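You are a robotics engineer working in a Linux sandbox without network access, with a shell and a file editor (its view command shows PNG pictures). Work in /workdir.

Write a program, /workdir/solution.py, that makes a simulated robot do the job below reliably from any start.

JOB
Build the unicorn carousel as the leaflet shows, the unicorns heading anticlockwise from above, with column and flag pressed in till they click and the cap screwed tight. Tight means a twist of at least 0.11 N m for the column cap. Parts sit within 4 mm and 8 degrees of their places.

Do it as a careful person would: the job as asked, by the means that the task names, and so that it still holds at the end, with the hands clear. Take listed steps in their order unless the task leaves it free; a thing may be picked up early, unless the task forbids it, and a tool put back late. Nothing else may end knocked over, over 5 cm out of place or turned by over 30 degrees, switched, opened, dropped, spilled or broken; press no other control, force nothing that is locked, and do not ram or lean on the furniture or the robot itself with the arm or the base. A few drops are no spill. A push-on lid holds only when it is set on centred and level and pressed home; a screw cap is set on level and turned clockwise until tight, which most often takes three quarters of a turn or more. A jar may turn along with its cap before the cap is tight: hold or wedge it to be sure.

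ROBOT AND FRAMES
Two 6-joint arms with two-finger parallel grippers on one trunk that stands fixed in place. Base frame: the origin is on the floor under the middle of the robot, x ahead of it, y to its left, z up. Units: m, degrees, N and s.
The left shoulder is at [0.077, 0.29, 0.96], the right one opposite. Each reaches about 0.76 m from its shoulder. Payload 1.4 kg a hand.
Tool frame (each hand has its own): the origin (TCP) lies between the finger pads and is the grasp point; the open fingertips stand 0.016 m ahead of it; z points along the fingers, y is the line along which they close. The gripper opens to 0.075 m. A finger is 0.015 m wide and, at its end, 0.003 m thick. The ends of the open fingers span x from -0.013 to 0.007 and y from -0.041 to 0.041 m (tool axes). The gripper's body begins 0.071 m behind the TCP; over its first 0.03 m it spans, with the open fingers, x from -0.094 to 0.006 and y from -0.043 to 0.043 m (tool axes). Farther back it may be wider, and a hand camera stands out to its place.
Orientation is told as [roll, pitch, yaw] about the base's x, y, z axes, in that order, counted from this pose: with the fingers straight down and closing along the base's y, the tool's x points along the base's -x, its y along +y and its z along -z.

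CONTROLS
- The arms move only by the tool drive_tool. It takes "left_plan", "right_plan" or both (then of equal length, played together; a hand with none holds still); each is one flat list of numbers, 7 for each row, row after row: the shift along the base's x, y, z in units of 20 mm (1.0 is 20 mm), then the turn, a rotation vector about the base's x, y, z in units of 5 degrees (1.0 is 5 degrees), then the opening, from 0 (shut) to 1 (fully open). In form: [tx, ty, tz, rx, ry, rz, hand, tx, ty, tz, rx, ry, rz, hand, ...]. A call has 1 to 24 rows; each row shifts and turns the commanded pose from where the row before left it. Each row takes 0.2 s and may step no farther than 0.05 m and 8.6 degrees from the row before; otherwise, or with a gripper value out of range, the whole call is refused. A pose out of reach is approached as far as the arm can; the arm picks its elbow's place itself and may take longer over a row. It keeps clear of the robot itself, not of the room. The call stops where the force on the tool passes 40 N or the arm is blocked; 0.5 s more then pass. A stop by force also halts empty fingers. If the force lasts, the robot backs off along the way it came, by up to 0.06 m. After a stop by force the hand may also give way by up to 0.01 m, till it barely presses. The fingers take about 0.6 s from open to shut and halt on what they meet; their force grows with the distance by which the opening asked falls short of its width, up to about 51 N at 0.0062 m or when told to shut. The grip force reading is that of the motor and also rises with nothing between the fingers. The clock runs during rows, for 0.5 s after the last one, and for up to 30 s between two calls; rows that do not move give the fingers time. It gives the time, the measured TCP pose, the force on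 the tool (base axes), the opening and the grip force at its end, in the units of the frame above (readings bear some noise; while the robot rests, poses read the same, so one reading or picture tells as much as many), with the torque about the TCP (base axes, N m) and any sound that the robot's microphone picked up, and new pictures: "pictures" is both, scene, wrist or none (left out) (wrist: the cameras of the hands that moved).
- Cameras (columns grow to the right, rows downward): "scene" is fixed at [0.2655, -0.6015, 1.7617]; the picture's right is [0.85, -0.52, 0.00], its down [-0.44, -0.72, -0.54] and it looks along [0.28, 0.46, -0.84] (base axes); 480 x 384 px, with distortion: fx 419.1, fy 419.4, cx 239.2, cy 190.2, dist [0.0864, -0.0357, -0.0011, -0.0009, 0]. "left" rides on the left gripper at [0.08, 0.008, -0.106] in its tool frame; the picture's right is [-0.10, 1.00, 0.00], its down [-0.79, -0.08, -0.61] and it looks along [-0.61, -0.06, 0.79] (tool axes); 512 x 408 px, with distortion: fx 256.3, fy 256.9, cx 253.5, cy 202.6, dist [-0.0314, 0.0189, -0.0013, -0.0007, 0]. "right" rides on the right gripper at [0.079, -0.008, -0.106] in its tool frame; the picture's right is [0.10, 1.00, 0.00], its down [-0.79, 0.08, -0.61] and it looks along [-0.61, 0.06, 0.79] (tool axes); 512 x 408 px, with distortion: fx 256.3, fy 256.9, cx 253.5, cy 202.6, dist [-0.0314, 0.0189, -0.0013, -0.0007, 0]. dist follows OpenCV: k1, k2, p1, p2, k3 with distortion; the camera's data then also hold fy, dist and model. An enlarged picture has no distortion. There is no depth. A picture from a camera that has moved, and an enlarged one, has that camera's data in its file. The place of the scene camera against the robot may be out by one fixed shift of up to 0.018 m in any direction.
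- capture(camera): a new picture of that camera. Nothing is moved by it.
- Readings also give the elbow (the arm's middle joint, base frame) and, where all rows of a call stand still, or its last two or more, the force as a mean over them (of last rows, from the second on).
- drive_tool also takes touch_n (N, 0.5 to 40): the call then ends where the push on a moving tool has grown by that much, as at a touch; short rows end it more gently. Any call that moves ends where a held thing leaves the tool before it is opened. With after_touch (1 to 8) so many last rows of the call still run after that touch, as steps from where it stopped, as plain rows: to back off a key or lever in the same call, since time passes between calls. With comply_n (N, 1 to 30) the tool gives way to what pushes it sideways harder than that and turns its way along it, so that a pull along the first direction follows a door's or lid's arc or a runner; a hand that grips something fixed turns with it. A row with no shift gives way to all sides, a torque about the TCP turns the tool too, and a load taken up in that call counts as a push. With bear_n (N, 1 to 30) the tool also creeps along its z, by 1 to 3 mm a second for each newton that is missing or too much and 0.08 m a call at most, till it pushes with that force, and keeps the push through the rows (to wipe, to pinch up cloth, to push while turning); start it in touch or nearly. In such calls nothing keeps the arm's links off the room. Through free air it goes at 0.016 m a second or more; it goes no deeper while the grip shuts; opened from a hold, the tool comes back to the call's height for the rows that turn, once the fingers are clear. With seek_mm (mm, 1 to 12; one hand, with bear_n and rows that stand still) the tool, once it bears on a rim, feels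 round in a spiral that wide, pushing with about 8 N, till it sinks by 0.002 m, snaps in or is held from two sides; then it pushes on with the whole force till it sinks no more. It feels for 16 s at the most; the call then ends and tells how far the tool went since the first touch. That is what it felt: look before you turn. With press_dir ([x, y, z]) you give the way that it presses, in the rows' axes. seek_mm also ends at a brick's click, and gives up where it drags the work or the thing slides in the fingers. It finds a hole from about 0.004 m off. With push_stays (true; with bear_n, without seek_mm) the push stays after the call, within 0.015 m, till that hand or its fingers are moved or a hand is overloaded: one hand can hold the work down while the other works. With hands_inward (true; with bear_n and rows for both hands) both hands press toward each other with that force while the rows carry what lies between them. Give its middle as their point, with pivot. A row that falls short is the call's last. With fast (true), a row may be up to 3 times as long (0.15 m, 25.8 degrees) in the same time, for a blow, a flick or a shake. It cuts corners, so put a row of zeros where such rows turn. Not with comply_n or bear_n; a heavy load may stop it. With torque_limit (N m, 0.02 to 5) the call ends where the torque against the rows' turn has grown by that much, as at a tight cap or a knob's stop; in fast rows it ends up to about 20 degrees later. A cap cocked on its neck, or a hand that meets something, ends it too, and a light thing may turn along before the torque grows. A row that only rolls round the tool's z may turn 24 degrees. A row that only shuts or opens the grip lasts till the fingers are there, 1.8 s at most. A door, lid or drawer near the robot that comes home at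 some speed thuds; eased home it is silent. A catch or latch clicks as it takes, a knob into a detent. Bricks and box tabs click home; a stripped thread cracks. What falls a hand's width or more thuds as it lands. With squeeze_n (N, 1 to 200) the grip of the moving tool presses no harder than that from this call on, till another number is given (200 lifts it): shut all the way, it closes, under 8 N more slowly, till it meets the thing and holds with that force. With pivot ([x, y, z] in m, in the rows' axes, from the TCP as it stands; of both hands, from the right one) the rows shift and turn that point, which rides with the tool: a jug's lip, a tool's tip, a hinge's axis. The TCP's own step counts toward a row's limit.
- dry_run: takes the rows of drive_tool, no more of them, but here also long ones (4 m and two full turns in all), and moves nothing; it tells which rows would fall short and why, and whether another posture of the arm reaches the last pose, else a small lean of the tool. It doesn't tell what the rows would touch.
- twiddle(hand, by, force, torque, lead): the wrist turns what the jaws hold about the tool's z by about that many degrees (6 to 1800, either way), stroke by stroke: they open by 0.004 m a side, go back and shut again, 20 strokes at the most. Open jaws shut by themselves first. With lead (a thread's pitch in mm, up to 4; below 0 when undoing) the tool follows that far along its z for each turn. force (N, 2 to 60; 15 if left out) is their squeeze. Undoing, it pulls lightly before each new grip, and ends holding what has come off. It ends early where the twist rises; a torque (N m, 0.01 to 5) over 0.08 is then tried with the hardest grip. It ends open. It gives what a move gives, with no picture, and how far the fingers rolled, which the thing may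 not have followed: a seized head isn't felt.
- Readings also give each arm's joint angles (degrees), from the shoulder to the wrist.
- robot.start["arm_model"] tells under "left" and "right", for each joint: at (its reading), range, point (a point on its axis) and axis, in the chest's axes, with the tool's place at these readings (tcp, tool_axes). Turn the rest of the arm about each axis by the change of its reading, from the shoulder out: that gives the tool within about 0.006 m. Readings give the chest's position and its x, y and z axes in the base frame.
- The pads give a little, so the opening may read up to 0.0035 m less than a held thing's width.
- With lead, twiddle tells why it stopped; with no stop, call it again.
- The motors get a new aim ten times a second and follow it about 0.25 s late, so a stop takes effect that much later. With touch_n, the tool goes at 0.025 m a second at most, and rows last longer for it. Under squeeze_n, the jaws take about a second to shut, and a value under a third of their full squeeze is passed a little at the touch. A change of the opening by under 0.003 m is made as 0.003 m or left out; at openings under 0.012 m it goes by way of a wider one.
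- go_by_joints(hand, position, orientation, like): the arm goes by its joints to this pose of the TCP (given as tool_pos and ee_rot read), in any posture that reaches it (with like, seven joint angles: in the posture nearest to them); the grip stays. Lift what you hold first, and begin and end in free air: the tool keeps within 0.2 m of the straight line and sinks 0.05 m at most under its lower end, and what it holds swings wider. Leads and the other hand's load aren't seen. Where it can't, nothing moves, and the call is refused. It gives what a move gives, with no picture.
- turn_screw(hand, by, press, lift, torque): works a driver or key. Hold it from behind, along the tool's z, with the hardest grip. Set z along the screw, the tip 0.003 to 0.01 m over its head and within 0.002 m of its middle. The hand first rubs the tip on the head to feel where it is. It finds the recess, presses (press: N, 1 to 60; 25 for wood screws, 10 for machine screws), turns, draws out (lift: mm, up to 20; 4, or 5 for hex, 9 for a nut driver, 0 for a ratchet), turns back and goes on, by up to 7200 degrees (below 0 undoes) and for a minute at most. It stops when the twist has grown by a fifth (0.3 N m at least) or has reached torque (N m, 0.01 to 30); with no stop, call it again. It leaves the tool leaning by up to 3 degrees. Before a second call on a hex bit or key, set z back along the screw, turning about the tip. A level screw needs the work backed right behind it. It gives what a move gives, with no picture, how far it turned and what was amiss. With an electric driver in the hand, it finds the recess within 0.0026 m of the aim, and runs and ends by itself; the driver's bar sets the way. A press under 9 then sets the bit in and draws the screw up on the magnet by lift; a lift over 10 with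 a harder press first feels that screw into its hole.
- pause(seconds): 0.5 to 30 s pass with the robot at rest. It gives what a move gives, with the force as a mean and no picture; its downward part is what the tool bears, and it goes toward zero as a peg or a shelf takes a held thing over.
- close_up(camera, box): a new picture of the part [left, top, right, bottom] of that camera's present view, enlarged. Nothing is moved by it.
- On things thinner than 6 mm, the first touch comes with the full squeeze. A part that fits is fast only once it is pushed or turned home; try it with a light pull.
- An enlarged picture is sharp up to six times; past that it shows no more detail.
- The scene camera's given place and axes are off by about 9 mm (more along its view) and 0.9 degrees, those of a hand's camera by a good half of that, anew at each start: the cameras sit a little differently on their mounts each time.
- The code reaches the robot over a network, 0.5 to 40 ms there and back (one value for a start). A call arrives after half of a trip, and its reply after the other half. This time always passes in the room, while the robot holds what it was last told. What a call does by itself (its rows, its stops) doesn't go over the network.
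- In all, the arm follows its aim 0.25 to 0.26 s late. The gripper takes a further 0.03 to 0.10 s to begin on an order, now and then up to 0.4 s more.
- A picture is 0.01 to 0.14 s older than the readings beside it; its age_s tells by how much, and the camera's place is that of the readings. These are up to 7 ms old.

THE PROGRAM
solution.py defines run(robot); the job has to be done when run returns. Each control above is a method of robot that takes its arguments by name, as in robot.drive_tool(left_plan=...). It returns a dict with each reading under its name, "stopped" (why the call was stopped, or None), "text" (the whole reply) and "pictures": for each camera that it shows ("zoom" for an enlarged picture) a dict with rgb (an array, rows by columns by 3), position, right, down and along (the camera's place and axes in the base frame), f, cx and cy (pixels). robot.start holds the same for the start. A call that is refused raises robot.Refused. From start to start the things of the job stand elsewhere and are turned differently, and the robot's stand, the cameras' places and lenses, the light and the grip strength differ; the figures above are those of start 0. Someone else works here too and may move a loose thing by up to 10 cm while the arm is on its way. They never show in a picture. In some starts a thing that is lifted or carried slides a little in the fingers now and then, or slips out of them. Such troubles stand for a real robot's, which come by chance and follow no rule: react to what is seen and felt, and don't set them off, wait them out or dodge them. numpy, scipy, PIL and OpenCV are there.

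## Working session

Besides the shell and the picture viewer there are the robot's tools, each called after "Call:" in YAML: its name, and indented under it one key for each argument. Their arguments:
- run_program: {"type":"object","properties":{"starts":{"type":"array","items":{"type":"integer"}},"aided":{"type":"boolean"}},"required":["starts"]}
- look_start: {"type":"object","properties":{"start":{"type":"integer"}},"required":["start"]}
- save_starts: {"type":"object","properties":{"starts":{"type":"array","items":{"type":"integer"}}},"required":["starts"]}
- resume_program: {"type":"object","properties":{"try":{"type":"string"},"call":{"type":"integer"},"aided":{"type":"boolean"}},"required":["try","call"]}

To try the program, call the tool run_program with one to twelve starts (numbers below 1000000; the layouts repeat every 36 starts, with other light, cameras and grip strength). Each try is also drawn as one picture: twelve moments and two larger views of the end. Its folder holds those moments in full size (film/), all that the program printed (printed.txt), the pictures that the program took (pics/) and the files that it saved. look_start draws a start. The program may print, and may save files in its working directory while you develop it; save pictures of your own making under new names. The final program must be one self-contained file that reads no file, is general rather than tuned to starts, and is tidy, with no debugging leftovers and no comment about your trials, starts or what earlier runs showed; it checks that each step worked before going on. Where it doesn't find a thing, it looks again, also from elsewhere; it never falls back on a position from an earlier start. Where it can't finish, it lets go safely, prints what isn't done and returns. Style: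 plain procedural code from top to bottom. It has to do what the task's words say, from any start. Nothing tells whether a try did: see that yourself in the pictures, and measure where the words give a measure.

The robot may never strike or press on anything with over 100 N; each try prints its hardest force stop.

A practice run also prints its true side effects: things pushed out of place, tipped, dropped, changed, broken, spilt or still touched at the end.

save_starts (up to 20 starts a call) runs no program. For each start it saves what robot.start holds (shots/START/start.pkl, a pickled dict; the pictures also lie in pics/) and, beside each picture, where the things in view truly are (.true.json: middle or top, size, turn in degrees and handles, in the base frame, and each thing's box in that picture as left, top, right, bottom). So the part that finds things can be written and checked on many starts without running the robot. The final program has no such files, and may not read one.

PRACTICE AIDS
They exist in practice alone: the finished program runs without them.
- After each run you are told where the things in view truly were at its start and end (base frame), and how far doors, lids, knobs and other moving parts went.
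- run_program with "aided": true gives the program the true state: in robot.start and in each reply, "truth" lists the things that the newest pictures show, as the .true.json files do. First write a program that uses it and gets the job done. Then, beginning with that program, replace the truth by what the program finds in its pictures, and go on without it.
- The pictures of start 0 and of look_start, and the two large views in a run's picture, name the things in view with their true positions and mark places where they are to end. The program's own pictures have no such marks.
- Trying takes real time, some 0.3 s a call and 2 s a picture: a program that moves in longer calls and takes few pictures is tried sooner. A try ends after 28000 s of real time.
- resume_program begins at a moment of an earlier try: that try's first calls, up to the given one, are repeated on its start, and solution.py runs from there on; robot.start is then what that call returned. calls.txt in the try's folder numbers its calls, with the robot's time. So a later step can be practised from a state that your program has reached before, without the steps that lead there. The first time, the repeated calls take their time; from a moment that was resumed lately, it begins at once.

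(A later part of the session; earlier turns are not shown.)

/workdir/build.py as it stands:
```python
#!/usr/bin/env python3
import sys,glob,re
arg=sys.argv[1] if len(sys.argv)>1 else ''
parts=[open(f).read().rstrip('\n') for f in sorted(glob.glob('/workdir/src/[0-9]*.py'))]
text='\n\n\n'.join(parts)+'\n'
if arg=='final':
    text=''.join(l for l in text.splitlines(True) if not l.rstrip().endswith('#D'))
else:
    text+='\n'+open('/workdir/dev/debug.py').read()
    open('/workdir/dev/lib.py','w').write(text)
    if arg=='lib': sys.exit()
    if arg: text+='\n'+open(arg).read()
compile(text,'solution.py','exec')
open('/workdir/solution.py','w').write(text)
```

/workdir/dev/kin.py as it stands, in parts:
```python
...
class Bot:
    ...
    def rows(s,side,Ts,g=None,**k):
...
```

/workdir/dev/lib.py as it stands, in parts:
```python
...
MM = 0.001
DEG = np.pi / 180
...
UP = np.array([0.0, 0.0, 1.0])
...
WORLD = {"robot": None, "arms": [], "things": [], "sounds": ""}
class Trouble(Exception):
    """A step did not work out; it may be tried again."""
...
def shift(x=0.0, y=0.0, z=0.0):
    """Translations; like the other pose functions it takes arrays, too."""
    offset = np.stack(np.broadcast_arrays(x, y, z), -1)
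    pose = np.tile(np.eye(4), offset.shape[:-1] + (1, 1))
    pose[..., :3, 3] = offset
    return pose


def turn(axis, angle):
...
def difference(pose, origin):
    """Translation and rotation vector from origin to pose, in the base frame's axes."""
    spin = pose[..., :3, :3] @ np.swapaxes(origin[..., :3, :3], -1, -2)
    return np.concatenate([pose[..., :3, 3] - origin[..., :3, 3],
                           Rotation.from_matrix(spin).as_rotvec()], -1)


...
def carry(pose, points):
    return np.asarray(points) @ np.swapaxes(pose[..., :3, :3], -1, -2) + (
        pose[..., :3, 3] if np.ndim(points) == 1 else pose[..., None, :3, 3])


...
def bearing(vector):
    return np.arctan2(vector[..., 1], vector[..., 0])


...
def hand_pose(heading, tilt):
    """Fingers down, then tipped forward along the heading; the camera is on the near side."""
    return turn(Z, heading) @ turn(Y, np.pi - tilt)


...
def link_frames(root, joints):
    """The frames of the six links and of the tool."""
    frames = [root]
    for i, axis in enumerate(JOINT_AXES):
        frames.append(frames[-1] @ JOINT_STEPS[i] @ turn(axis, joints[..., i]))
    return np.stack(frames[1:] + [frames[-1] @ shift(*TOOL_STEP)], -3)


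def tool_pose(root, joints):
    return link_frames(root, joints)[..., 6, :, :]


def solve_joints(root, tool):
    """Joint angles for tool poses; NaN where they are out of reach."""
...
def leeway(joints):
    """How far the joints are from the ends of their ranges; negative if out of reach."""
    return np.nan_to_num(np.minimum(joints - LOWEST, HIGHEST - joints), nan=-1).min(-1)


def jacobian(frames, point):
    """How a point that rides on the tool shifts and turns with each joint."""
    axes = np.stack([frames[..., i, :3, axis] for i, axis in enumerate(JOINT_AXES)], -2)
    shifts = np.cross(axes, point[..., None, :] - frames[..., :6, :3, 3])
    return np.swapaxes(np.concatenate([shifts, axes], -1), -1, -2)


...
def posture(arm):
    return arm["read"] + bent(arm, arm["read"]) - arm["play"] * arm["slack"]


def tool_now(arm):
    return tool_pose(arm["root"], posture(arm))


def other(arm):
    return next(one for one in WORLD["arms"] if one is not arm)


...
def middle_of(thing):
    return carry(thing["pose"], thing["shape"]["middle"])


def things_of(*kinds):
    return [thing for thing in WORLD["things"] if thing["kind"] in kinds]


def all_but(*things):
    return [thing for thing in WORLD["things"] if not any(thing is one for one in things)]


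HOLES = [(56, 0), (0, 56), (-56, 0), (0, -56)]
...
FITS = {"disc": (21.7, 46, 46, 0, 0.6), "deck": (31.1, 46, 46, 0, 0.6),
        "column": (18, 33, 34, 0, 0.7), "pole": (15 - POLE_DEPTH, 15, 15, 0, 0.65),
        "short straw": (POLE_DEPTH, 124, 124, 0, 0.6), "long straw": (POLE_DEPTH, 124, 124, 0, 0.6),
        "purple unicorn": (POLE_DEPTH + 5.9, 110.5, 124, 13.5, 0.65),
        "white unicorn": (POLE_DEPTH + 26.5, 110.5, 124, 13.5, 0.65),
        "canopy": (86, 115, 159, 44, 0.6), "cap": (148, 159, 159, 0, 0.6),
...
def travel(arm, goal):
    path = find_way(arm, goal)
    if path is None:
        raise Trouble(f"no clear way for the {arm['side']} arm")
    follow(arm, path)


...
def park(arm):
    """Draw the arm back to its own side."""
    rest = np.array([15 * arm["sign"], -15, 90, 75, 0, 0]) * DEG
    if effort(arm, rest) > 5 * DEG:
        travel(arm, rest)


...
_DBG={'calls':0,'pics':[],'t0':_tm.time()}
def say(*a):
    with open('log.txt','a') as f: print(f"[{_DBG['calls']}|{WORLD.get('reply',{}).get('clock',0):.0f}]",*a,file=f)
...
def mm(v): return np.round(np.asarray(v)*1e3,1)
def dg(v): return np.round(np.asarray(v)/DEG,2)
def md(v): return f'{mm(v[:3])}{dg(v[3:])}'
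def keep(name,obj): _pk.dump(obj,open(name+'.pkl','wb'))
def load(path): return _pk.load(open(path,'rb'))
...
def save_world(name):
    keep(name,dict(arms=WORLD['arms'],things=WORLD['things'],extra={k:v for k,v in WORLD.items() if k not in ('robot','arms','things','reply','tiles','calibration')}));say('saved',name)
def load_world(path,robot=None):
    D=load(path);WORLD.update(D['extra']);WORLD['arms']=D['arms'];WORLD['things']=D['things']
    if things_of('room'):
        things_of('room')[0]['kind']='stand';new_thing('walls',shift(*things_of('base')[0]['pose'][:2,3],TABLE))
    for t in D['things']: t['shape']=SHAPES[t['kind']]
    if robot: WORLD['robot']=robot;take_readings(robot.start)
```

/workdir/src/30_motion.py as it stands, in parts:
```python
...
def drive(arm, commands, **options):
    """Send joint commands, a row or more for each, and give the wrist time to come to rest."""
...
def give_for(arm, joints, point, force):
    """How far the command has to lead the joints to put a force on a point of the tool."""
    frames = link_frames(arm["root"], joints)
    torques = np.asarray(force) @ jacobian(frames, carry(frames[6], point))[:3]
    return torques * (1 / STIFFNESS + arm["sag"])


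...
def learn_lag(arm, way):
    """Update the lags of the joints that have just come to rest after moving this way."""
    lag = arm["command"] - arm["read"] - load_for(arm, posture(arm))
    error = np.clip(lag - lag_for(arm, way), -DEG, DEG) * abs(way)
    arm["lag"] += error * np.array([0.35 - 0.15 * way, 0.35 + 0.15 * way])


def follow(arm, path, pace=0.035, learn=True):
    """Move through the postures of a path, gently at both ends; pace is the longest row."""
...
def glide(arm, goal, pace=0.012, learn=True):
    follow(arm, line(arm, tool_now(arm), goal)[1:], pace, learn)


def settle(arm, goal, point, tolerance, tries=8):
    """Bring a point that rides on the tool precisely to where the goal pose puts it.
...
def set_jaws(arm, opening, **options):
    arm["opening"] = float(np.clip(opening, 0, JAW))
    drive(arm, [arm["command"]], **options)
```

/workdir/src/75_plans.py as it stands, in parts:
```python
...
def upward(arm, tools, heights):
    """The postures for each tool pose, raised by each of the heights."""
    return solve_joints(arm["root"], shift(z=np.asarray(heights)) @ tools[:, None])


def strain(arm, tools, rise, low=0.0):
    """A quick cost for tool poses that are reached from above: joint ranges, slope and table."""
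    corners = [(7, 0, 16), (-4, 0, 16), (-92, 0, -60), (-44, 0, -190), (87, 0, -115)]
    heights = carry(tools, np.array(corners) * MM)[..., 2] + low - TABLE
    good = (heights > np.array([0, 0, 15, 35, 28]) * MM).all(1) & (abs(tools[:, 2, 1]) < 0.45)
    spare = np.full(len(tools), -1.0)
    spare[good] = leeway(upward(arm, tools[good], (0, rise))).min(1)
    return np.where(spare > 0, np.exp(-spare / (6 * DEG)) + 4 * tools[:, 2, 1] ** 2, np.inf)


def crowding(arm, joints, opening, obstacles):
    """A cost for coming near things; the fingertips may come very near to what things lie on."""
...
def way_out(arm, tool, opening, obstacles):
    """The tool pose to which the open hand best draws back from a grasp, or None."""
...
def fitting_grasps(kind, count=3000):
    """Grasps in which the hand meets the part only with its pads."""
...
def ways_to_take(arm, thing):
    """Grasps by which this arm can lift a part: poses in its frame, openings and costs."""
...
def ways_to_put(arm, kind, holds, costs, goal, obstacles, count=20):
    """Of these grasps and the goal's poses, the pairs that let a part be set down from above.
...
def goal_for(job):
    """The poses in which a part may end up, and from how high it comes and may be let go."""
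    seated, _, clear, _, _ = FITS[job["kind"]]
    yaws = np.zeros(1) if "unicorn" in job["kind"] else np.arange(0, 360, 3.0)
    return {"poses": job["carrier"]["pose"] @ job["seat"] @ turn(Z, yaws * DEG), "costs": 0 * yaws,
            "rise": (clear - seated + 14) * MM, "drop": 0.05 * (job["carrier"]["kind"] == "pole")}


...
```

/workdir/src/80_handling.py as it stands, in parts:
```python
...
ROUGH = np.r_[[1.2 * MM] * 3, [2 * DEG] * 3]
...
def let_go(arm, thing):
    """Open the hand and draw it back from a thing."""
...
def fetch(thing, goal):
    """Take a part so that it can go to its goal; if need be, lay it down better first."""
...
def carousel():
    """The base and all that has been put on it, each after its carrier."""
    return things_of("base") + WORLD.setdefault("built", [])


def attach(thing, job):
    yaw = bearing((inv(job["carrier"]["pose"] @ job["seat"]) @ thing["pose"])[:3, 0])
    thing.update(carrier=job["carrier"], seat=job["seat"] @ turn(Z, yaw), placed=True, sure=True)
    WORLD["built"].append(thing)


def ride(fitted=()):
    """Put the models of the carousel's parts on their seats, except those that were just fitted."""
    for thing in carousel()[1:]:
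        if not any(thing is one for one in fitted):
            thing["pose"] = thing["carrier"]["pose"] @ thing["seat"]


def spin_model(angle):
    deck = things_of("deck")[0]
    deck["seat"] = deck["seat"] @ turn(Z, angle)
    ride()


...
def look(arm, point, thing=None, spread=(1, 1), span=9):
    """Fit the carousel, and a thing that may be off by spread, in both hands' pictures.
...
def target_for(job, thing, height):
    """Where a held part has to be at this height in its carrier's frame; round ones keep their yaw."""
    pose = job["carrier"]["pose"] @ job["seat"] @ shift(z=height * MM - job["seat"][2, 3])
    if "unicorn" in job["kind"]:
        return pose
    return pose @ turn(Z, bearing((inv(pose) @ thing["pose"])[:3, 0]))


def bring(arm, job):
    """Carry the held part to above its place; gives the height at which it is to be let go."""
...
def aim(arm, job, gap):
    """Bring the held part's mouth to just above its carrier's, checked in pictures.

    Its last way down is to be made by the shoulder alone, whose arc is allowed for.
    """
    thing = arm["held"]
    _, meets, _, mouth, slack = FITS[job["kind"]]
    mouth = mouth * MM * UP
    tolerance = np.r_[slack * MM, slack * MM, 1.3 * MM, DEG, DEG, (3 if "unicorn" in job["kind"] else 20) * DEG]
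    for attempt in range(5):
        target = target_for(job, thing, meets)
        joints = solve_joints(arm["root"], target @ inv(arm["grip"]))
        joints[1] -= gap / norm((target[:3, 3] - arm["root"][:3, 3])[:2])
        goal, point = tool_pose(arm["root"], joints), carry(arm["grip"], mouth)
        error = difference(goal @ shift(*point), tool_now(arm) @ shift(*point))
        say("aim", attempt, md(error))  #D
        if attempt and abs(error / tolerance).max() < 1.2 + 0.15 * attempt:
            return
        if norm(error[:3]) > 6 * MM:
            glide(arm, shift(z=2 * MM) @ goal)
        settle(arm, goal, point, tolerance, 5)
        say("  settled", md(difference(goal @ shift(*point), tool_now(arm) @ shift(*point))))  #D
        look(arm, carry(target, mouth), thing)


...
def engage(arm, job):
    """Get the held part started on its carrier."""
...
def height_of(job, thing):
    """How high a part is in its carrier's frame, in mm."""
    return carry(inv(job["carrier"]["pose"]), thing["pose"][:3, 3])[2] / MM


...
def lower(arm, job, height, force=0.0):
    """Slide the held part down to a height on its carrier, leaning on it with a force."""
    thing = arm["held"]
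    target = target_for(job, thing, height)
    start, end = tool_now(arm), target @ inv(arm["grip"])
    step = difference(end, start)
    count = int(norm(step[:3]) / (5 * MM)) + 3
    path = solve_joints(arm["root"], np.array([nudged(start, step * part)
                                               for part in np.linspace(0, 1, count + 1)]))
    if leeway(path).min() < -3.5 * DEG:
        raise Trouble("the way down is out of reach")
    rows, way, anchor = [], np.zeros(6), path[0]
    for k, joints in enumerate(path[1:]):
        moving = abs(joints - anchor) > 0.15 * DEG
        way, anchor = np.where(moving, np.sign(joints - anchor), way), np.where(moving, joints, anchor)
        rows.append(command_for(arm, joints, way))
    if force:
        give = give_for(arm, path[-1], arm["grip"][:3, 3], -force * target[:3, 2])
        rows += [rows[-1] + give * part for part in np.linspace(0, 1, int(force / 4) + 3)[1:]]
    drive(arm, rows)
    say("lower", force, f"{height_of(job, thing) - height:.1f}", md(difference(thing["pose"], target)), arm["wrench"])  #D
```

```bash
cd /workdir && ./lg 0 '^$' 260| cut -d']' -f2- | sed 's/  */ /g;s/\[ /[/g;s/ \]/]/g'
```

```text
 [46.81 62.6 31.52 77.1 -0.03 12.49]
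 come raw [0. 0. 0. 0. 0. 0.] ref [0. 0. 0. 0. 0. 0.] told [0. 0. 0.][0. 0. 0.] seen [0. 0. 0.][0. 0. 0.]
 still raw [0. 0. 0.5 0.2 0. 0.] ref [0. 0.02 0.51 0.19 -0.01 0.01] told [-1.8 -1.8 -2.2][-0.5 0.5 -0.01] seen [-3.1 -3.4 -6.9][-1.36 1.43 0.12]
 j2-0.3 raw [0. 0.1 0.4 0.3 0. 0.] ref [-0.02 0.1 0.43 0.35 -0.02 -0.] told [-2. -2.3 -2.5][-0.62 0.66 -0.01] seen [-4.1 -4.8 -6.5][-1.43 1.56 -0.08]
 j2+0.3 raw [0. -0.9 3.1 -0.8 0. 0.] ref [-0.02 -0.94 3.13 -0.74 -0.01 0.] told [-4.2 -4.6 -5.2][-1. 1. -0.02] seen [-6.2 -7.8 -8.7][-1.54 1.73 0.07]
 j2-0.3 raw [0. -0.1 1.5 0.1 0. 0.] ref [-0.02 -0.14 1.5 0.12 -0.01 0.] told [-3.6 -4. -4.9][-1. 1. -0.02] seen [-1.5 -5.3 -14.2][-2.08 1.55 -0.03]
 j2+0.3 raw [0. -0.7 2.7 -0.6 0. 0.] ref [-0.04 -0.71 2.7 -0.57 -0.02 -0.01] told [-3.7 -4.4 -5.3][-1.06 1.08 -0.02] seen [-6. -7.8 -8.9][-1.56 1.76 -0.06]
 j2-0.3 raw [0. -0.1 1.5 0.1 0. 0.] ref [-0.05 -0.1 1.48 0.09 -0.02 -0.01] told [-3.3 -4. -5.1][-1.06 1.08 -0.02] seen [-0.7 -5.3 -13.7][-1.89 1.81 -0.14]
 j2+0.3 raw [0. 0. 1.3 0.2 0. 0.] ref [-0.06 0.01 1.29 0.19 -0.02 0.03] told [-3.2 -4. -5.2][-1.06 1.08 -0.12] seen [2.3 -5.4 -13.8][-1.41 2.15 -0.38]
 j1+0.1 raw [0. 0.7 -0.2 0.9 0. 0.] ref [-0.06 0.72 -0.18 0.93 -0.02 0.03] told [-2.6 -3.4 -4.9][-1.06 1.08 -0.12] seen [1.8 -5.3 -13.6][-1.32 1.54 -0.37]
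 j1-0.1 raw [0. 0.7 -0.2 0.9 0. 0.] ref [-0.08 0.73 -0.16 0.94 -0.01 0.02] told [-2.5 -3.6 -5.][-1.06 1.08 -0.12] seen [1. -5.7 -12.5][-1.44 1.4 -0.02]
 j1+0.1 raw [0. -0.2 1.7 0. -0.1 0.] ref [-0.07 -0.17 1.73 0.01 -0.07 0.03] told [-3.6 -4.3 -5.6][-1.06 1.08 -0.12] seen [-6. -8. -9.1][-1.62 1.91 -0.03]
 j1-0.1 raw [0. 0.2 0.9 0.4 -0.1 0.] ref [-0.09 0.23 0.93 0.41 -0.06 0.02] told [-3.1 -4.1 -5.5][-1.06 1.08 -0.12] seen [1.1 -4.7 -15.2][-1.72 1.96 -0.3]
 j2+0.5 raw [0. 0.2 1. 0.3 -0.1 0.] ref [-0.1 0.21 1.05 0.37 -0.07 0.01] told [-3.2 -4.3 -5.8][-1.12 1.16 -0.12] seen [-2.1 -5.2 -13.4][-1.95 1.88 -0.16]
 j2+0.5 raw [0. 0. 2.2 -0.2 -0.1 0.] ref [-0.09 -0.02 2.2 -0.18 -0.1 0.02] told [-4.2 -5.1 -8.7][-1.36 1.48 -0.12] seen [-6.3 -7.8 -11.6][-1.9 2.44 -0.05]
 j2+0.5 raw [0. 0.8 1.9 -0.1 -0.2 0.] ref [-0.09 0.76 1.91 -0.03 -0.16 0.02] told [-4.8 -5.5 -13.8][-1.86 1.98 -0.13] seen [-5.7 -6.4 -15.2][-2.08 3.57 -0.27]
 j2+0.5 raw [0. 1.8 0.8 0.5 -0.2 0.] ref [-0.08 1.82 0.81 0.52 -0.2 0.03] told [-5. -5.4 -17.8][-2.17 2.37 -0.13] seen [-5.6 -6.9 -21.9][-2.05 2.94 -0.31]
 [33.51 16.68 143.9 -51.64 -12.18 55.45]
 come raw [0. 0. 0. 0. 0. 0.] ref [0. 0. 0. 0. 0. 0.] told [0. 0. 0.][0. 0. 0.] seen [0. 0. 0.][0. 0. 0.]
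 still raw [0. 0. 0. -0.1 0. 0.] ref [-0.02 0.02 0.06 -0.08 -0.01 -0.] told [-0.1 -0.2 -0.2][0. 0. 0.] seen [-0.1 -0.1 -0.2][-0.02 0.02 -0.02]
 j2-0.3 raw [0. 0. 0.1 -0.1 0. 0.] ref [-0.04 0.04 0.08 -0.1 0. -0.01] told [0. -0.4 -0.4][0. 0. 0.] seen [-0.1 -0.4 -0.4][-0.02 0.04 -0.02]
 j2+0.3 raw [0. 0. 0.1 -0.1 0. 0.] ref [-0.05 0.03 0.1 -0.1 -0. -0.02] told [-0.1 -0.5 -0.5][0. 0. 0.] seen [-0.1 -0.5 -0.5][-0.03 0.08 -0.05]
 j2-0.3 raw [0. 0. 0.3 -0.2 0. 0.] ref [-0.01 -0. 0.33 -0.21 0.02 -0.01] told [-1.1 -0.9 -1.2][-0.07 0.04 -0.05] seen [-0.7 -1.1 -1.4][-0.1 0.15 -0.07]
 j2+0.3 raw [0. 0. 0.3 -0.2 0. 0.] ref [0.01 0.01 0.33 -0.21 0.02 -0.01] told [-1.2 -0.8 -1.3][-0.07 0.04 -0.05] seen [-0.7 -1.2 -1.4][-0.08 0.13 -0.07]
 j2-0.3 raw [0. 0. 0.3 -0.3 0. 0.] ref [0.01 0.02 0.36 -0.29 0.02 -0.01] told [-1.3 -0.8 -1.3][-0.07 0.04 -0.05] seen [-0.7 -1.2 -1.5][-0.08 0.12 -0.06]
 j2+0.3 raw [0. 0. 0.3 -0.3 0. 0.] ref [0.01 0.01 0.39 -0.29 0.02 -0.01] told [-1.4 -0.9 -1.4][-0.07 0.04 -0.05] seen [-0.8 -1.3 -1.6][-0.1 0.15 -0.08]
 j1+0.1 raw [0. 0. 0.4 -0.3 0. 0.] ref [0.01 0.03 0.4 -0.31 0.03 -0.01] told [-1.4 -0.9 -1.5][-0.07 0.04 -0.05] seen [-0.8 -1.4 -1.7][-0.09 0.15 -0.07]
 j1-0.1 raw [0. 0. 0.4 -0.3 0. 0.] ref [0. 0.03 0.4 -0.28 0.04 0.03] told [-1.4 -1. -1.6][-0.1 0.17 -0.1] seen [-0.8 -1.4 -1.8][-0.1 0.14 -0.05]
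 j1+0.1 raw [0.1 0. 0.4 -0.3 0. 0.] ref [0.06 0.05 0.4 -0.28 0.03 0.02] told [-1.7 -0.7 -1.8][-0.1 0.17 -0.] seen [-0.9 -1.4 -1.9][-0.1 0.16 -0.06]
 j1-0.1 raw [0. 0. 0.4 -0.3 0. 0.] ref [-0.02 0.08 0.36 -0.28 0.04 0.03] told [-1.1 -1. -1.7][-0.1 0.17 -0.1] seen [-0.9 -1.5 -2.][-0.11 0.18 -0.06]
 j2+0.5 raw [0.1 0.2 0.4 -0.2 0. 0.] ref [0.05 0.14 0.4 -0.21 0.03 -0.01] told [-1.9 -0.9 -2.7][-0.24 0.26 -0.] seen [-1. -1.6 -3.3][-0.21 0.26 -0.07]
 j2+0.5 raw [0. 0.8 0.4 -0.2 0. 0.] ref [-0.01 0.86 0.4 -0.19 0.02 0.02] told [-2.4 -1.7 -7.9][-0.56 0.92 -0.05] seen [-1.6 -2.1 -8.2][-0.61 0.84 -0.06]
 j2+0.5 raw [0. 1.3 0.4 -0.1 0. 0.] ref [0.01 1.29 0.38 -0.12 0.05 -0.01] told [-2.9 -2. -11.1][-0.88 1.22 -0.1] seen [-2. -2.3 -11.4][-0.85 1.2 -0.09]
 j2+0.5 raw [0. 1.7 0.4 -0.2 0. 0.] ref [-0.03 1.76 0.4 -0.2 0.01 -0.03] told [-3.3 -2.5 -14.3][-1.08 1.57 -0.] seen [-2.3 -2.7 -14.6][-1.08 1.55 -0.09]
```

```bash
cd /workdir && ls runs/029_start5/pics | head -5; ls runs/029_start5/pics | wc -l; cat > dev/o4.py <<'E'
from lib import *
import glob,json
F=sorted(glob.glob('../runs/029_start5/pics/*zoom*.png'))[-32:]
def norm_img(f,ref):
    j=json.load(open(f[:-4]+'.json'));im=cv2.imread(f,0).astype(np.float32)
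    s=j['f']/ref['f'];M=np.array([[s,0,j['cx']-s*ref['cx']],[0,s,j['cy']-s*ref['cy']]])
    return cv2.warpAffine(im,M,im.shape[::-1],flags=cv2.INTER_LINEAR|cv2.WARP_INVERSE_MAP,borderMode=cv2.BORDER_REPLICATE),j
for G in (F[:16],):
    ref=json.load(open(G[3][:-4]+'.json'));a,_=norm_img(G[3],ref);print(ref)
    a8=a.astype(np.uint8);pts=cv2.goodFeaturesToTrack(cv2.GaussianBlur(a8,(0,0),1.5),12,.05,30);print(pts[:,0].tolist())
    for f in G:
        b,j=norm_img(f,ref);q,st,_=cv2.calcOpticalFlowPyrLK(a8,b.astype(np.uint8),pts,None)
        print(np.round((q-pts)[:6,0].ravel(),1),mm(np.array(j['position'])-ref['position']))
cv2.imwrite('/tmp/a.png',cv2.imread(G[3]))
E
./py o4.py
```

```text
325_zoom.json
325_zoom.png
330_zoom.json
330_zoom.png
332_zoom.json
66
{'position': [0.3213, -0.0074, 0.9847], 'right': [-0.6778, 0.7351, -0.0118], 'down': [0.5272, 0.4972, 0.6891], 'along': [0.5125, 0.4609, -0.7245], 'f': 394.2, 'cx': 394.0, 'cy': 315.1, 'age_s': 0.034}
[[140.0, 370.0], [448.0, 233.0], [259.0, 231.0], [510.0, 290.0], [470.0, 402.0], [97.0, 408.0], [9.0, 154.0], [418.0, 229.0], [105.0, 353.0], [481.0, 263.0], [436.0, 407.0], [128.0, 70.0]]
[ 20.4 -15.6  -3.2 -31.   -5.5  -2.  -37.7 -30.2  -0.4 -25.4 -40.   45.2] [2.5 2.7 2.5]
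[  6.7  -4.8  -1.2  -9.3  -1.9 -10.1 -30.1 -31.2   0.   -8.5   0.8  -0.4] [1.6 1.9 1.5]
[  5.4  -3.6  -0.9  -7.   -1.3  -7.6 -36.7 -30.6   0.1  -6.7   0.6  -0. ] [1.6 1.5 1.6]
[0. 0. 0. 0. 0. 0. 0. 0. 0. 0. 0. 0.] [0. 0. 0.]
[ 0.1  0.2  0.1  0.2  0.2  0.3 -0.6 -0.5  0.2 -0.5  0.8 -0.4] [0.7 0.9 0. ]
[-0.5  0.2  0.4  0.3  0.2  0.4  0.4  0.3 -0.2  0.7  1.6 -1.6] [ 0.2  0.4 -0.3]
[-0.1  0.4  0.2  0.5  0.3  0.6 -0.7 -0.6  0.2 -0.   1.1 -0.6] [ 0.8  0.9 -0.1]
[-0.4  0.5  0.4  0.7  0.4  0.8  0.   0.2  0.1  0.4  0.8 -0.5] [ 0.8  0.9 -0.1]
[-0.7  0.5  0.4  0.7  0.4  0.9  0.1  0.2  0.1  0.4  1.8 -1.6] [1.3 1.3 0.2]
[-0.8  0.7  0.5  0.9  0.5  1.1  0.   0.3  0.1  0.5  0.8 -0.6] [1.4 1.1 0.2]
[-1.1  0.9  0.7  1.2  0.6  1.5  0.2  0.4 -0.   1.1  0.1  0. ] [ 0.7  0.6 -0.2]
[-1.1  1.   0.8  1.4  0.7  1.7  0.2  0.5  0.1  1.1  1.1 -0.8] [ 1.2  0.9 -0.1]
[-1.5  1.1  1.   1.5  0.8  2.   0.3  0.5 -0.1  1.6  1.6 -1.4] [ 1.1  0.8 -0.3]
[-6.1  4.6  1.3  6.6  0.1  7.3  1.9  2.4 -3.7 29.6  1.1 -0.9] [ 0.5  0.2 -3.1]
[-14.6  11.1   2.1  15.8  -1.2  17.2  -3.6  -5.5  -0.6  28.3   2.2  -1.8] [ 0.8  0.6 -7.1]
[-21.   16.2   2.6  22.9  -3.6  -0.1   1.2   1.4   0.9  99.9  19.3 -26.7] [  1.2   1.2 -10. ]
```

View /tmp/a.png

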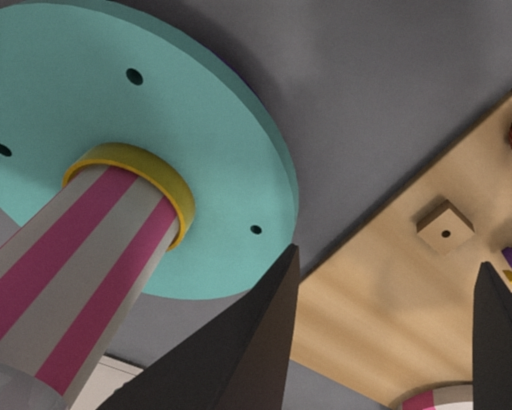

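```bash
cd /workdir
python3 - <<'E'
def sub(f,a,b):
    s=open(f).read(); assert s.count(a)==1,(f,a,s.count(a)); open(f,'w').write(s.replace(a,b))
sub('src/75_plans.py','''    spare = np.full(len(tools), -1.0)
    spare[good] = leeway(upward(arm, tools[good], (0, rise))).min(1)
    return np.where(spare > 0, np.exp(-spare / (6 * DEG)) + 4 * tools[:, 2, 1] ** 2, np.inf)
''','''    costs = np.full(len(tools), np.inf)
    costs[good] = awkwardness(upward(arm, tools[good], (0, rise))).max(1) + 4 * tools[good, 2, 1] ** 2
    return costs
''')
sub('src/75_plans.py','''def strain(''','''def awkwardness(joints):
    """A cost for joints near their ends and for a stretched elbow, which is hard to steer."""
    spare = leeway(joints)
    return np.where(spare > 0, np.exp(-abs(spare) / (6 * DEG))
                    + np.exp((48 * DEG - joints[..., 2]) / (14 * DEG)), np.inf)


def strain(''')
sub('src/30_motion.py','''    arm["lag"] += error''','''    _DBG.setdefault("lags", []).append((arm["side"], arm["read"], way, lag, bool(arm["held"])))  #D
    arm["lag"] += error''')
sub('src/80_handling.py','''        target = target_for(job, thing, meets)
        joints = solve_joints(arm["root"], target @ inv(arm["grip"]))
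        joints[1] -= gap / norm((target[:3, 3] - arm["root"][:3, 3])[:2])
        goal, point = tool_pose(arm["root"], joints), carry(arm["grip"], mouth)
''','''        target, point = target_for(job, thing, meets), carry(arm["grip"], mouth)
        joints = solve_joints(arm["root"], target @ inv(arm["grip"]))
        frames = link_frames(arm["root"], joints)
        x, y, z = jacobian(frames, carry(frames[6], point))[:3] @ give_for(arm, joints, point, UP)
        joints[1] -= gap / norm((target[:3, 3] - arm["root"][:3, 3])[:2])
        goal = shift(*np.array([x, y]) * -0.7 * MM / max(np.hypot(x, y), z)) @ tool_pose(arm["root"], joints)
''')
sub('src/80_handling.py','''    Its last way down is to be made by the shoulder alone, whose arc is allowed for.
''','''    Its last way down is to be made by the shoulder alone, whose arc is allowed for. It is aimed a
    little short, for the soft wrist lets it slide outward as soon as it touches.
''')
sub('src/80_handling.py','''    if force:
        give = give_for(arm, path[-1], arm["grip"][:3, 3], -force * target[:3, 2])
        rows += [rows[-1] + give * part for part in np.linspace(0, 1, int(force / 4) + 3)[1:]]
    drive(arm, rows)
''','''    mouth = carry(arm["grip"], FITS[job["kind"]][3] * MM * UP)
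    give = give_for(arm, path[-1], mouth, -target[:3, 2])
    forces = np.r_[np.minimum(0.3 * np.arange(count), min(force, 1)), np.linspace(min(force, 1), force, int(force / 4) + 2)]
    drive(arm, [rows[min(k, count - 1)] + give * push for k, push in enumerate(forces)])
''')
open('src/85_turning.py','w').write('''# ------------------------------------------------------------------------ turning about the axis

STEP = 5 * DEG


def arcs(arm, point, opening, obstacles, wanted):
    """The best run of tool poses, STEP apart and anticlockwise, that grip an upright axis at a
    point with the fingertips; gives its cost, too."""
    headings = bearing(point - arm["root"][:3, 3]) + np.arange(-30, 31) * STEP
    best = (np.inf, None)
    for tilt in np.arange(0, 71, 10) * DEG:
        hand = hand_pose(headings, np.full(len(headings), tilt))
        corner = carry(hand[0], np.array([4, 0, -3]) * MM)[2] + 0 * tilt
        tools = shift(*point) @ shift(z=-min(corner, -3 * MM) - 3 * MM) @ hand @ shift(-3 * MM, 0, -10 * MM)
        joints = solve_joints(arm["root"], tools)
        costs = awkwardness(joints)
        good = np.isfinite(costs)
        costs[good] += crowding(arm, joints[good], opening, obstacles)
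        for length in range(3, min(int(abs(wanted) / STEP) + 2, 37)):
            runs = np.lib.stride_tricks.sliding_window_view(costs, length + 1).max(1)
            cost = runs.min() + 0.6 * np.ceil(abs(wanted) / STEP / length - 0.01)
            if cost < best[0]:
                best = (cost, tools[runs.argmin():][:length + 1])
    return best


def stroke(arm, tools):
    """Turn what stands between the jaws along a run of tool poses; gives by how much."""
    set_jaws(arm, 0)
    start = tool_now(arm)
    follow(arm, solve_joints(arm["root"], tools[1:]), 0.011, learn=False)
    angle = difference(tool_now(arm), start)[5]
    say("stroke", arm["side"], dg(angle), mm(arm["width"]), md(difference(tool_now(arm), tools[-1])))  #D
    return angle


def spin_deck(angle):
    """Turn the deck, with all that is on it, by the column's neck."""
    column = things_of("column")[0]
    neck, opening = carry(column["pose"], 146 * MM * UP), 0.042
    arm, (_, tools) = min([(arm, arcs(arm, neck, opening, WORLD["things"], angle)) for arm in WORLD["arms"]],
                          key=lambda pair: pair[1][0])
    if tools is None:
        raise Trouble("the deck cannot be turned")
    tools = tools[::int(np.sign(angle))]
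    park(other(arm))
    set_jaws(arm, opening, squeeze_n=8)
    travel(arm, solve_joints(arm["root"], way_out(arm, tools[0], opening, WORLD["things"])))
    glide(arm, tools[0])
    while True:
        run = tools[:round(abs(angle) / STEP) + 1]
        settle(arm, run[0], np.zeros(3), ROUGH, 2)
        turned = stroke(arm, run)
        spin_model(turned)
        angle -= turned
        set_jaws(arm, opening)
        if abs(angle) < 2 * STEP:
            break
        follow(arm, solve_joints(arm["root"], run[::-1][1:]), 0.02)
    glide(arm, way_out(arm, tool_now(arm), opening, WORLD["things"]))
''')
open('src/90_steps.py','w').write('''# ------------------------------------------------------------------------------------ the steps

def job_for(kind, carrier, hole=(0, 0), yaw=0.0):
    return {"kind": kind, "carrier": carrier,
            "seat": shift(*np.r_[hole, FITS[kind][0]] * MM) @ turn(Z, yaw)}


def offer(kind):
    """A loose part of this kind and, for each arm, grasps of it with their costs.

    Grasps that it takes a stopover to get are among them, at a price.
    """
    loose = [thing for thing in things_of(kind) if not thing["placed"]]
    thing = min(loose, key=lambda thing: thing.get("failures", 0) + norm(middle_of(thing) - middle_of(carousel()[0])))
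    holds, costs = [rows[:400] for rows in fitting_grasps(kind)]
    takes = [ways_to_take(arm, thing) for arm in WORLD["arms"]]
    return thing, [(arm, np.r_[own, holds], np.r_[own_costs, costs + 6])
                   for arm, (own, _, own_costs) in zip(WORLD["arms"], takes)]


def choose(jobs):
    """The job that is best done next, the part for it and the spin that the deck is to get first."""
    offers = {kind: offer(kind) for kind in {job["kind"] for job in jobs}}
    on_deck = jobs[0]["kind"] == "pole" or jobs[0]["carrier"]["kind"] == "pole"
    best = (np.inf, 0, jobs[0])
    for spin in sorted(np.arange(-170, 181, 17.0) * DEG, key=abs) if on_deck else ():
        price = 1.5 * (spin != 0) + abs(spin) / (150 * DEG)
        if price + 1 > best[0]:
            break
        spin_model(spin)
        for job in jobs:
            thing, ways = offers[job["kind"]]
            for arm, holds, costs in ways:
                for *_, cost in ways_to_put(arm, job["kind"], holds, costs, goal_for(job), all_but(thing), 1):
                    best = min(best, (cost + price, spin, job), key=lambda option: option[0])
        spin_model(-spin)
    say("choose", best[2]["kind"], f"{best[0]:.1f}", dg(best[1]))  #D
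    return best[2], offers[best[2]["kind"]][0], best[1]
''')
E
cat > dev/t_x.py <<'E'
def desc(pl):
    if pl is None: return None
    a=pl['arm'];h=pl['hold'];z=h[:3,2];x=h[:3,0]
    return f"{a['side'][0]} c{pl['cost']:.2f} al {np.arctan2(-x[2],-z[2])/DEG:.0f} z {h[2,3]/MM:.0f} op {pl['opening']/MM:.0f}"
def put(job,th):
    kind=job['kind'];say('PUT',kind,f"real {_tm.time()-_DBG['t0']:.0f}")
    arm=fetch(th,goal_for(job));drop=bring(arm,job);say(arm['side'],dg(posture(arm)),'drop',drop,desc(dict(arm=arm,hold=inv(arm['grip']),cost=0,opening=0)))
    P=lambda:carry(th['pose'],FITS[kind][3]*MM*UP)
    look(arm,P(),th,(3,3),21)
    engage(arm,job)
    for f in (1,2,3):
        lower(arm,job,FITS[kind][0]+drop/MM,f*(drop==0));look(arm,P(),th,(1,2));say('height',height_of(job,th)-FITS[kind][0]-drop/MM)
        if height_of(job,th)<FITS[kind][0]+drop/MM+2.5: break
    lower(arm,job,height_of(job,th),0)
    let_go(arm,th)
    th['pose']=target_for(job,th,FITS[kind][0])
    look(arm,middle_of(th),th,(2,2));say('SEAT',md(difference(th['pose'],job['carrier']['pose']@job['seat'])))
    attach(th,job)
def step(jobs,name):
    while jobs:
        job,th,spin=choose(jobs)
        if spin: spin_deck(spin)
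        put(job,th);jobs=[j for j in jobs if j is not job]
    save_world('w_'+name);keep('lags',_DBG['lags'])
def run(robot):
    load_world('/workdir/runs/023_start5/w_column.pkl',robot);_DBG['draw']=1
    base=things_of('base')[0];deck=things_of('deck')[0];things_of('column')[0]['seat'][2,3]=.018;ride()
    try:
        step([job_for('pole',deck,h,90*DEG*(k+1)) for k,h in enumerate(HOLES)],'poles')
        P=sorted(things_of('pole'),key=lambda p:bearing(p['seat'][:3,3]))
        step([job_for(['short straw','long straw'][k%2],p) for k,p in enumerate(P)],'straws')
    except Trouble as e: print('TROUBLE',e)
E
./build.py dev/t_x.py
```

```text
(no output)
```

Call:
resume_program:
  try: "023_start5"
  call: 277

```text
start 5: the program ran to its end; ended at 1261 s after 378 calls; force stops 0; side effects: none; picture: runs/030_start5/film.png
truly, at the start (base frame, m): carousel base middle [0.47, -0.022, 0.763], turned -72.0 degrees; bearing disc middle [0.449, -0.552, 0.745], turned 178.0 degrees; carousel deck middle [0.598, -0.414, 0.764], turned 131.0 degrees; carousel pole middle [0.427, -0.277, 0.811], turned -90.0 degrees; long straw middle [0.625, -0.027, 0.76], turned -78.0 degrees; foam unicorn middle [0.382, 0.332, 0.779], turned 175.0 degrees; carousel pole middle [0.427, -0.327, 0.811], turned -90.0 degrees; short straw middle [0.625, -0.132, 0.749], turned 160.0 degrees; foam unicorn middle [0.377, 0.282, 0.779], turned 175.0 degrees; carousel pole middle [0.427, -0.377, 0.811], turned -90.0 degrees; long straw middle [0.437, -0.454, 0.769], turned 39.0 degrees; foam unicorn middle [0.372, 0.232, 0.779], turned 175.0 degrees; carousel pole middle [0.427, -0.427, 0.811], turned -90.0 degrees; short straw middle [0.401, -0.173, 0.749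], turned -17.0 degrees; foam unicorn middle [0.367, 0.182, 0.779], turned 175.0 degrees; striped canopy middle [0.582, 0.334, 0.774], turned -23.0 degrees
truly, at the end (base frame, m): carousel base middle [0.468, -0.028, 0.763], turned -73.0 degrees; carousel deck middle [0.468, -0.028, 0.787], turned 33.0 degrees; carousel pole middle [0.435, 0.017, 0.837], turned -124.0 degrees; long straw middle [0.515, 0.003, 0.807], turned -99.0 degrees; foam unicorn middle [0.382, 0.332, 0.779], turned 175.0 degrees; carousel pole middle [0.419, -0.056, 0.837], turned -72.0 degrees; short straw middle [0.491, -0.078, 0.796], turned -157.0 degrees; foam unicorn middle [0.377, 0.282, 0.779], turned 175.0 degrees; carousel pole middle [0.514, 0.003, 0.837], turned -129.0 degrees; long straw middle [0.428, -0.052, 0.807], turned 102.0 degrees; foam unicorn middle [0.372, 0.232, 0.779], turned 175.0 degrees; carousel pole middle [0.499, -0.07, 0.837], turned 18.0 degrees; short straw middle [0.437, 0.018, 0.796], turned -33.0 degrees; foam unicorn middle [0.367, 0.182, 0.779], turned 175.0 degrees; striped canopy middle [0.582, 0.334, 0.774], turned -23.0 degrees; roof crown middle [0.516, -0.146, 0.752], turned -143.0 degrees
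```

```bash
cd /workdir && ./lg 0 "anchors\|look\|  at\|lifted\|gap\|width\|settled\|plunge\|watch" 130 | sed 's/  */ /g' | head -120
```

```text
[0|597] choose pole 0.2 0.0
[0|597] PUT pole real 2
[5|613] take pole right share 0.90 [ 2.1 -0.6 1.8][ 3.35 1.06 -0. ]
[13|633] right [ 47.16 24.92 126.02 -23.82 37.25 25.3 ] drop 0.0 r c0.00 al 63 z 55 op 0
[15|633] aim 0 [ -7.7 -4.6 -10.2][-0.81 2.26 0.02]
[20|639] aim 1 [ 0. -0.2 -0.5][ 0.21 -0.49 0.01]
[23|642] engage [-0.42 -0.16 -1.34]
[26|644] engage [ 0.02 0.35 -5.23]
[27|647] lower 1 -0.8 [ 0.8 0.4 -0.8][-0.06 0.05 0.36] [ 0.2 -0.7 3.6 0.02 0.08 0.04]
[29|647] height -0.7417704762244766
[30|650] lower 0 0.5 [0.9 1.2 0.5][0.09 0.22 0.13] [1.7 1.1 0.7 0.02 0.1 0.06]
[34|653] SEAT [ 0.4 0.3 -0.7][ 0.05 0.17 107.42]
[34|653] choose pole 0.2 0.0
[34|653] PUT pole real 38
[38|664] take pole right share 0.89 [ 0.3 -1.5 0.6][ 4.02 0.15 -0. ]
[47|688] right [ 22.27 28.4 106.64 1.31 -18.88 -17.4 ] drop 0.0 r c0.00 al 47 z 66 op 0
[49|688] aim 0 [ -2.6 0.2 -12.5][-0.25 -0.31 0. ]
[57|701] aim 1 [-0.1 -0.3 0.8][-0.13 -0.26 0. ]
[60|704] engage [ 0.55 0.47 -0.27]
[63|707] engage [ 0.54 0.47 -1.37]
[66|709] aim 0 [ 1.3 -0. -2. ][-0.04 -0.96 0. ]
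[69|712] aim 1 [-0.6 -0.4 -0.7][-0.01 -0.68 0. ]
[72|715] engage [ 0.08 0.22 -3.29]
[73|718] lower 1 -0.4 [ 1. -0.7 -0.4][ 0.06 -0.03 -0.17] [-0.1 0.8 4.2 0. 0.11 0.05]
[75|718] height -0.3480916936716678
[76|720] lower 0 0.3 [0.8 0.6 0.3][-0.05 -0.21 0.07] [-1.1 -0.2 0. -0.06 0.03 -0.06]
[80|724] SEAT [0.2 0.3 0.1][ 1.71 -2.94 80.41]
[80|724] choose pole 0.3 0.0
[80|724] PUT pole real 92
[84|736] take pole right share 0.89 [ 1. -1.9 0.9][ 3.88 -1.02 -0. ]
[92|758] right [48.92 37.69 99.45 -2.77 37.99 31.51] drop 0.0 r c0.00 al 58 z 55 op 0
[94|758] aim 0 [ 2.5 1.1 -8.2][0.15 1.41 0.02]
[99|765] aim 1 [ 0.8 -0.9 -1.5][-0.85 0.25 0. ]
[106|776] aim 2 [ 0.2 -0.3 -2.4][-0.79 0.35 0. ]
[113|788] aim 3 [ 0.2 0. -1.6][-0.58 0.41 0.01]
[116|791] engage [-0.63 0.59 -0.36]
[119|793] spin found 1.5 [122. 119. 105. 97.]
[119|793] engage [-0.44 0.3 -3.82]
[120|796] lower 1 0.3 [0.7 0.2 0.3][ 0.11 0. -0.13] [-4.6 -5. 1.9 0.06 0.03 0.05]
[122|796] height 1.20232756160821
[123|799] lower 0 1.0 [0.7 1.7 1. ][ 0.29 -0.23 -0.14] [-3.6 -5.9 0.6 0.12 -0.03 0.06]
[127|803] SEAT [ 0.3 0. -0.4][ -0.09 0.05 -147.05]
[127|803] choose pole 2.2 -34.0
[137|831] stroke right -35.21 25.7 [ 0.3 -0.1 -0. ][-0.07 -0.15 0.03]
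[139|835] PUT pole real 160
[143|844] take pole right share 0.91 [ 0.1 -1.6 0.8][ 4.16 -1.63 -0. ]
[151|867] right [ 17.17 44.54 87.69 6.99 -48.76 -40.18] drop 0.0 r c0.00 al 61 z 59 op 0
[153|867] aim 0 [-2.4 1.5 -7.2][0.53 0.48 0. ]
[161|881] aim 1 [ 0.4 -0.1 -1. ][0.18 0.33 0. ]
[164|884] engage [ 1.14 0.68 -0.13]
[167|887] engage [ 0.95 0.18 -0.46]
[170|889] aim 0 [ 3.5 0.5 -0.4][ 0.52 -0.93 0. ]
[176|899] aim 1 [ 0.3 0.9 -1.1][0.54 0.58 0. ]
[183|910] aim 2 [-0.2 0.2 -2.2][0.21 0.32 0. ]
[190|922] aim 3 [0.2 0.4 0.1][0.39 0.21 0. ]
[193|925] engage [ 0.3 0.29 -2.19]
[196|928] engage [ 0.4 0.27 -5.72]
[197|931] lower 1 -1.0 [ 0.6 1.1 -1. ][-0.01 -0.33 0.18] [ 0.4 0. 3.9 -0.06 0.01 -0.03]
[199|931] height 0.05932379846651781
[200|934] lower 0 1.6 [0.6 1.7 1.6][ 0.3 -0.25 0.26] [-7.7 -0.9 1.9 -0.07 -0.12 -0.02]
[204|937] SEAT [ 0. 0.7 -0.3][ 2.7 1.47 75.1 ]
[204|937] saved w_poles
[204|937] choose short straw 0.8 0.0
[204|937] PUT short straw real 238
[208|951] take short straw right share 0.76 [-1.2 -0.4 0.4][ 1.01 -0.62 -0.01]
[214|969] right [ 40.38 16.06 109. 7.51 4.77 6.32] drop 0.0 r c0.00 al 49 z 20 op 0
[216|969] poor 0.75 0.69
[216|969] aim 0 [-5.5 -6.1 -7.1][ 3.54 -4.06 -0.07]
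[222|980] aim 1 [0.3 0. 0.8][0.41 0.15 0.01]
[225|983] engage [-0.04 0.54 -0.55]
[228|986] poor 0.62 0.73
[228|986] engage [-0.3 0.51 -0.17]
[231|989] aim 0 [-4.1 -7.4 -4.6][-0.9 1.32 0.04]
[235|994] aim 1 [ 0.5 -1.2 1.1][ 0.94 -0.72 -0.01]
[239|999] aim 2 [-0.5 0.1 0.9][ 0.79 -1.07 -0.02]
[242|1002] engage [-0.75 -1.02 -2.56]
[244|1009] lower 1 -1.5 [-1.5 -1.5 -1.6][-0.23 0.34 -0.61] [ 0.5 -1.8 3.8 -0.04 0.06 0.05]
[246|1009] height 0.27601028108471404
[247|1012] lower 0 1.5 [1.3 2.6 1.5][ 0.27 -0.49 -0.09] [-3.2 -3.2 2.3 0.12 -0.02 0.02]
[251|1016] poor 0.75 0.65
[251|1016] spin found -6.0 [166. 165. 138. 86.]
[251|1016] SEAT [-0.3 -1.3 -0.6][-2.29 0.95 22.78]
[251|1016] choose long straw 1.1 0.0
[251|1016] PUT long straw real 307
[255|1032] take long straw left share 0.83 [ 0.1 1.4 -0.1][0.43 0.39 0.12]
[264|1056] left [-33.92 15.41 106.95 5.65 -5.19 -4.59] drop 0.0 l c0.00 al 53 z 42 op 0
[266|1056] poor 0.55 0.75
[266|1056] poor 0.57 0.75
[266|1056] aim 0 [ 1.1 -0.5 -7.2][-1.76 -1.07 0. ]
[273|1068] poor 0.66 0.71
[273|1068] aim 1 [ 0.4 -0.2 -0.6][-0.46 -0.14 -0.01]
[276|1072] engage [-0.57 0.02 -4.22]
[278|1080] lower 1 -2.8 [-2.4 1.9 -2.8][ 0.18 0.45 -0.01] [1.1 0.1 4.1 0.1 0.05 0.03]
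[280|1080] height -0.4637117099492887
[281|1082] lower 0 0.0 [-1.1 -2. 0.1][ 0.02 -0.37 -0.36] [ 1.2 -2.3 0.3 0.1 0.03 0.02]
[285|1086] SEAT [ 0.6 -0.3 0.3][ -0.01 0.1 -51.67]
[285|1086] choose long straw 0.5 0.0
[285|1086] PUT long straw real 361
[290|1103] take long straw right share 0.68 [ 2. -1.4 -1.3][ 0.14 -0.53 0.03]
[299|1126] right [ 23.54 12.14 114.54 1.85 -19.7 -13.6 ] drop 0.0 r c0.00 al 54 z 34 op 0
[301|1126] aim 0 [-0.5 -0.8 -6.2][-2.89 0.26 0.06]
[305|1131] aim 1 [0.3 0.3 0.5][-0.36 0.45 -0.01]
[308|1134] engage [ 0.13 -1.45 -4.06]
[310|1142] lower 1 3.9 [2.2 5.5 3.6][ 1.1 -0.84 0.69] [ 0.3 1.5 3.2 -0.01 0.05 0. ]
[312|1142] poor 0.80 0.65
[312|1142] height 5.5778002879178885
[313|1146] lower 2 0.4 [-0.9 5.3 0.6][ 0.89 -0.15 0.98] [ 0.9 1.5 3.5 -0.03 -0.03 -0.02]
[315|1146] height 0.11907907004139417
[316|1150] lower 0 3.8 [1.3 5.9 4. ][ 0.96 -0.64 1.03] [ 3.7 2.8 -2.4 0.04 -0.09 -0.05]
[320|1153] SEAT [1.7 8.6 0.5][ 3.89 2.37 -129.83]
[320|1153] choose short straw 3.5 -51.0
[328|1184] stroke right -50.5 25.7 [-0.5 0.4 -1.1][0.12 0.39 0.13]
[330|1187] PUT short straw real 440
[333|1194] take short straw right share 0.74 [-2.4 -1.4 1.7][0.28 0.26 0.01]
[339|1211] right [ 17.68 32.78 79.64 41.04 -36.27 -48.89] drop 0.0 r c0.00 al 44 z 19 op 0
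[341|1211] poor 0.71 0.62
[341|1211] poor 0.70 0.64
[341|1211] aim 0 [-4.6 1.7 -9.7][-1.41 0.74 -0.03]
[344|1215] poor 0.66 0.73
[344|1215] aim 1 [-1.2 -6.3 -0.5][ 4.41 -1.58 0.08]
```

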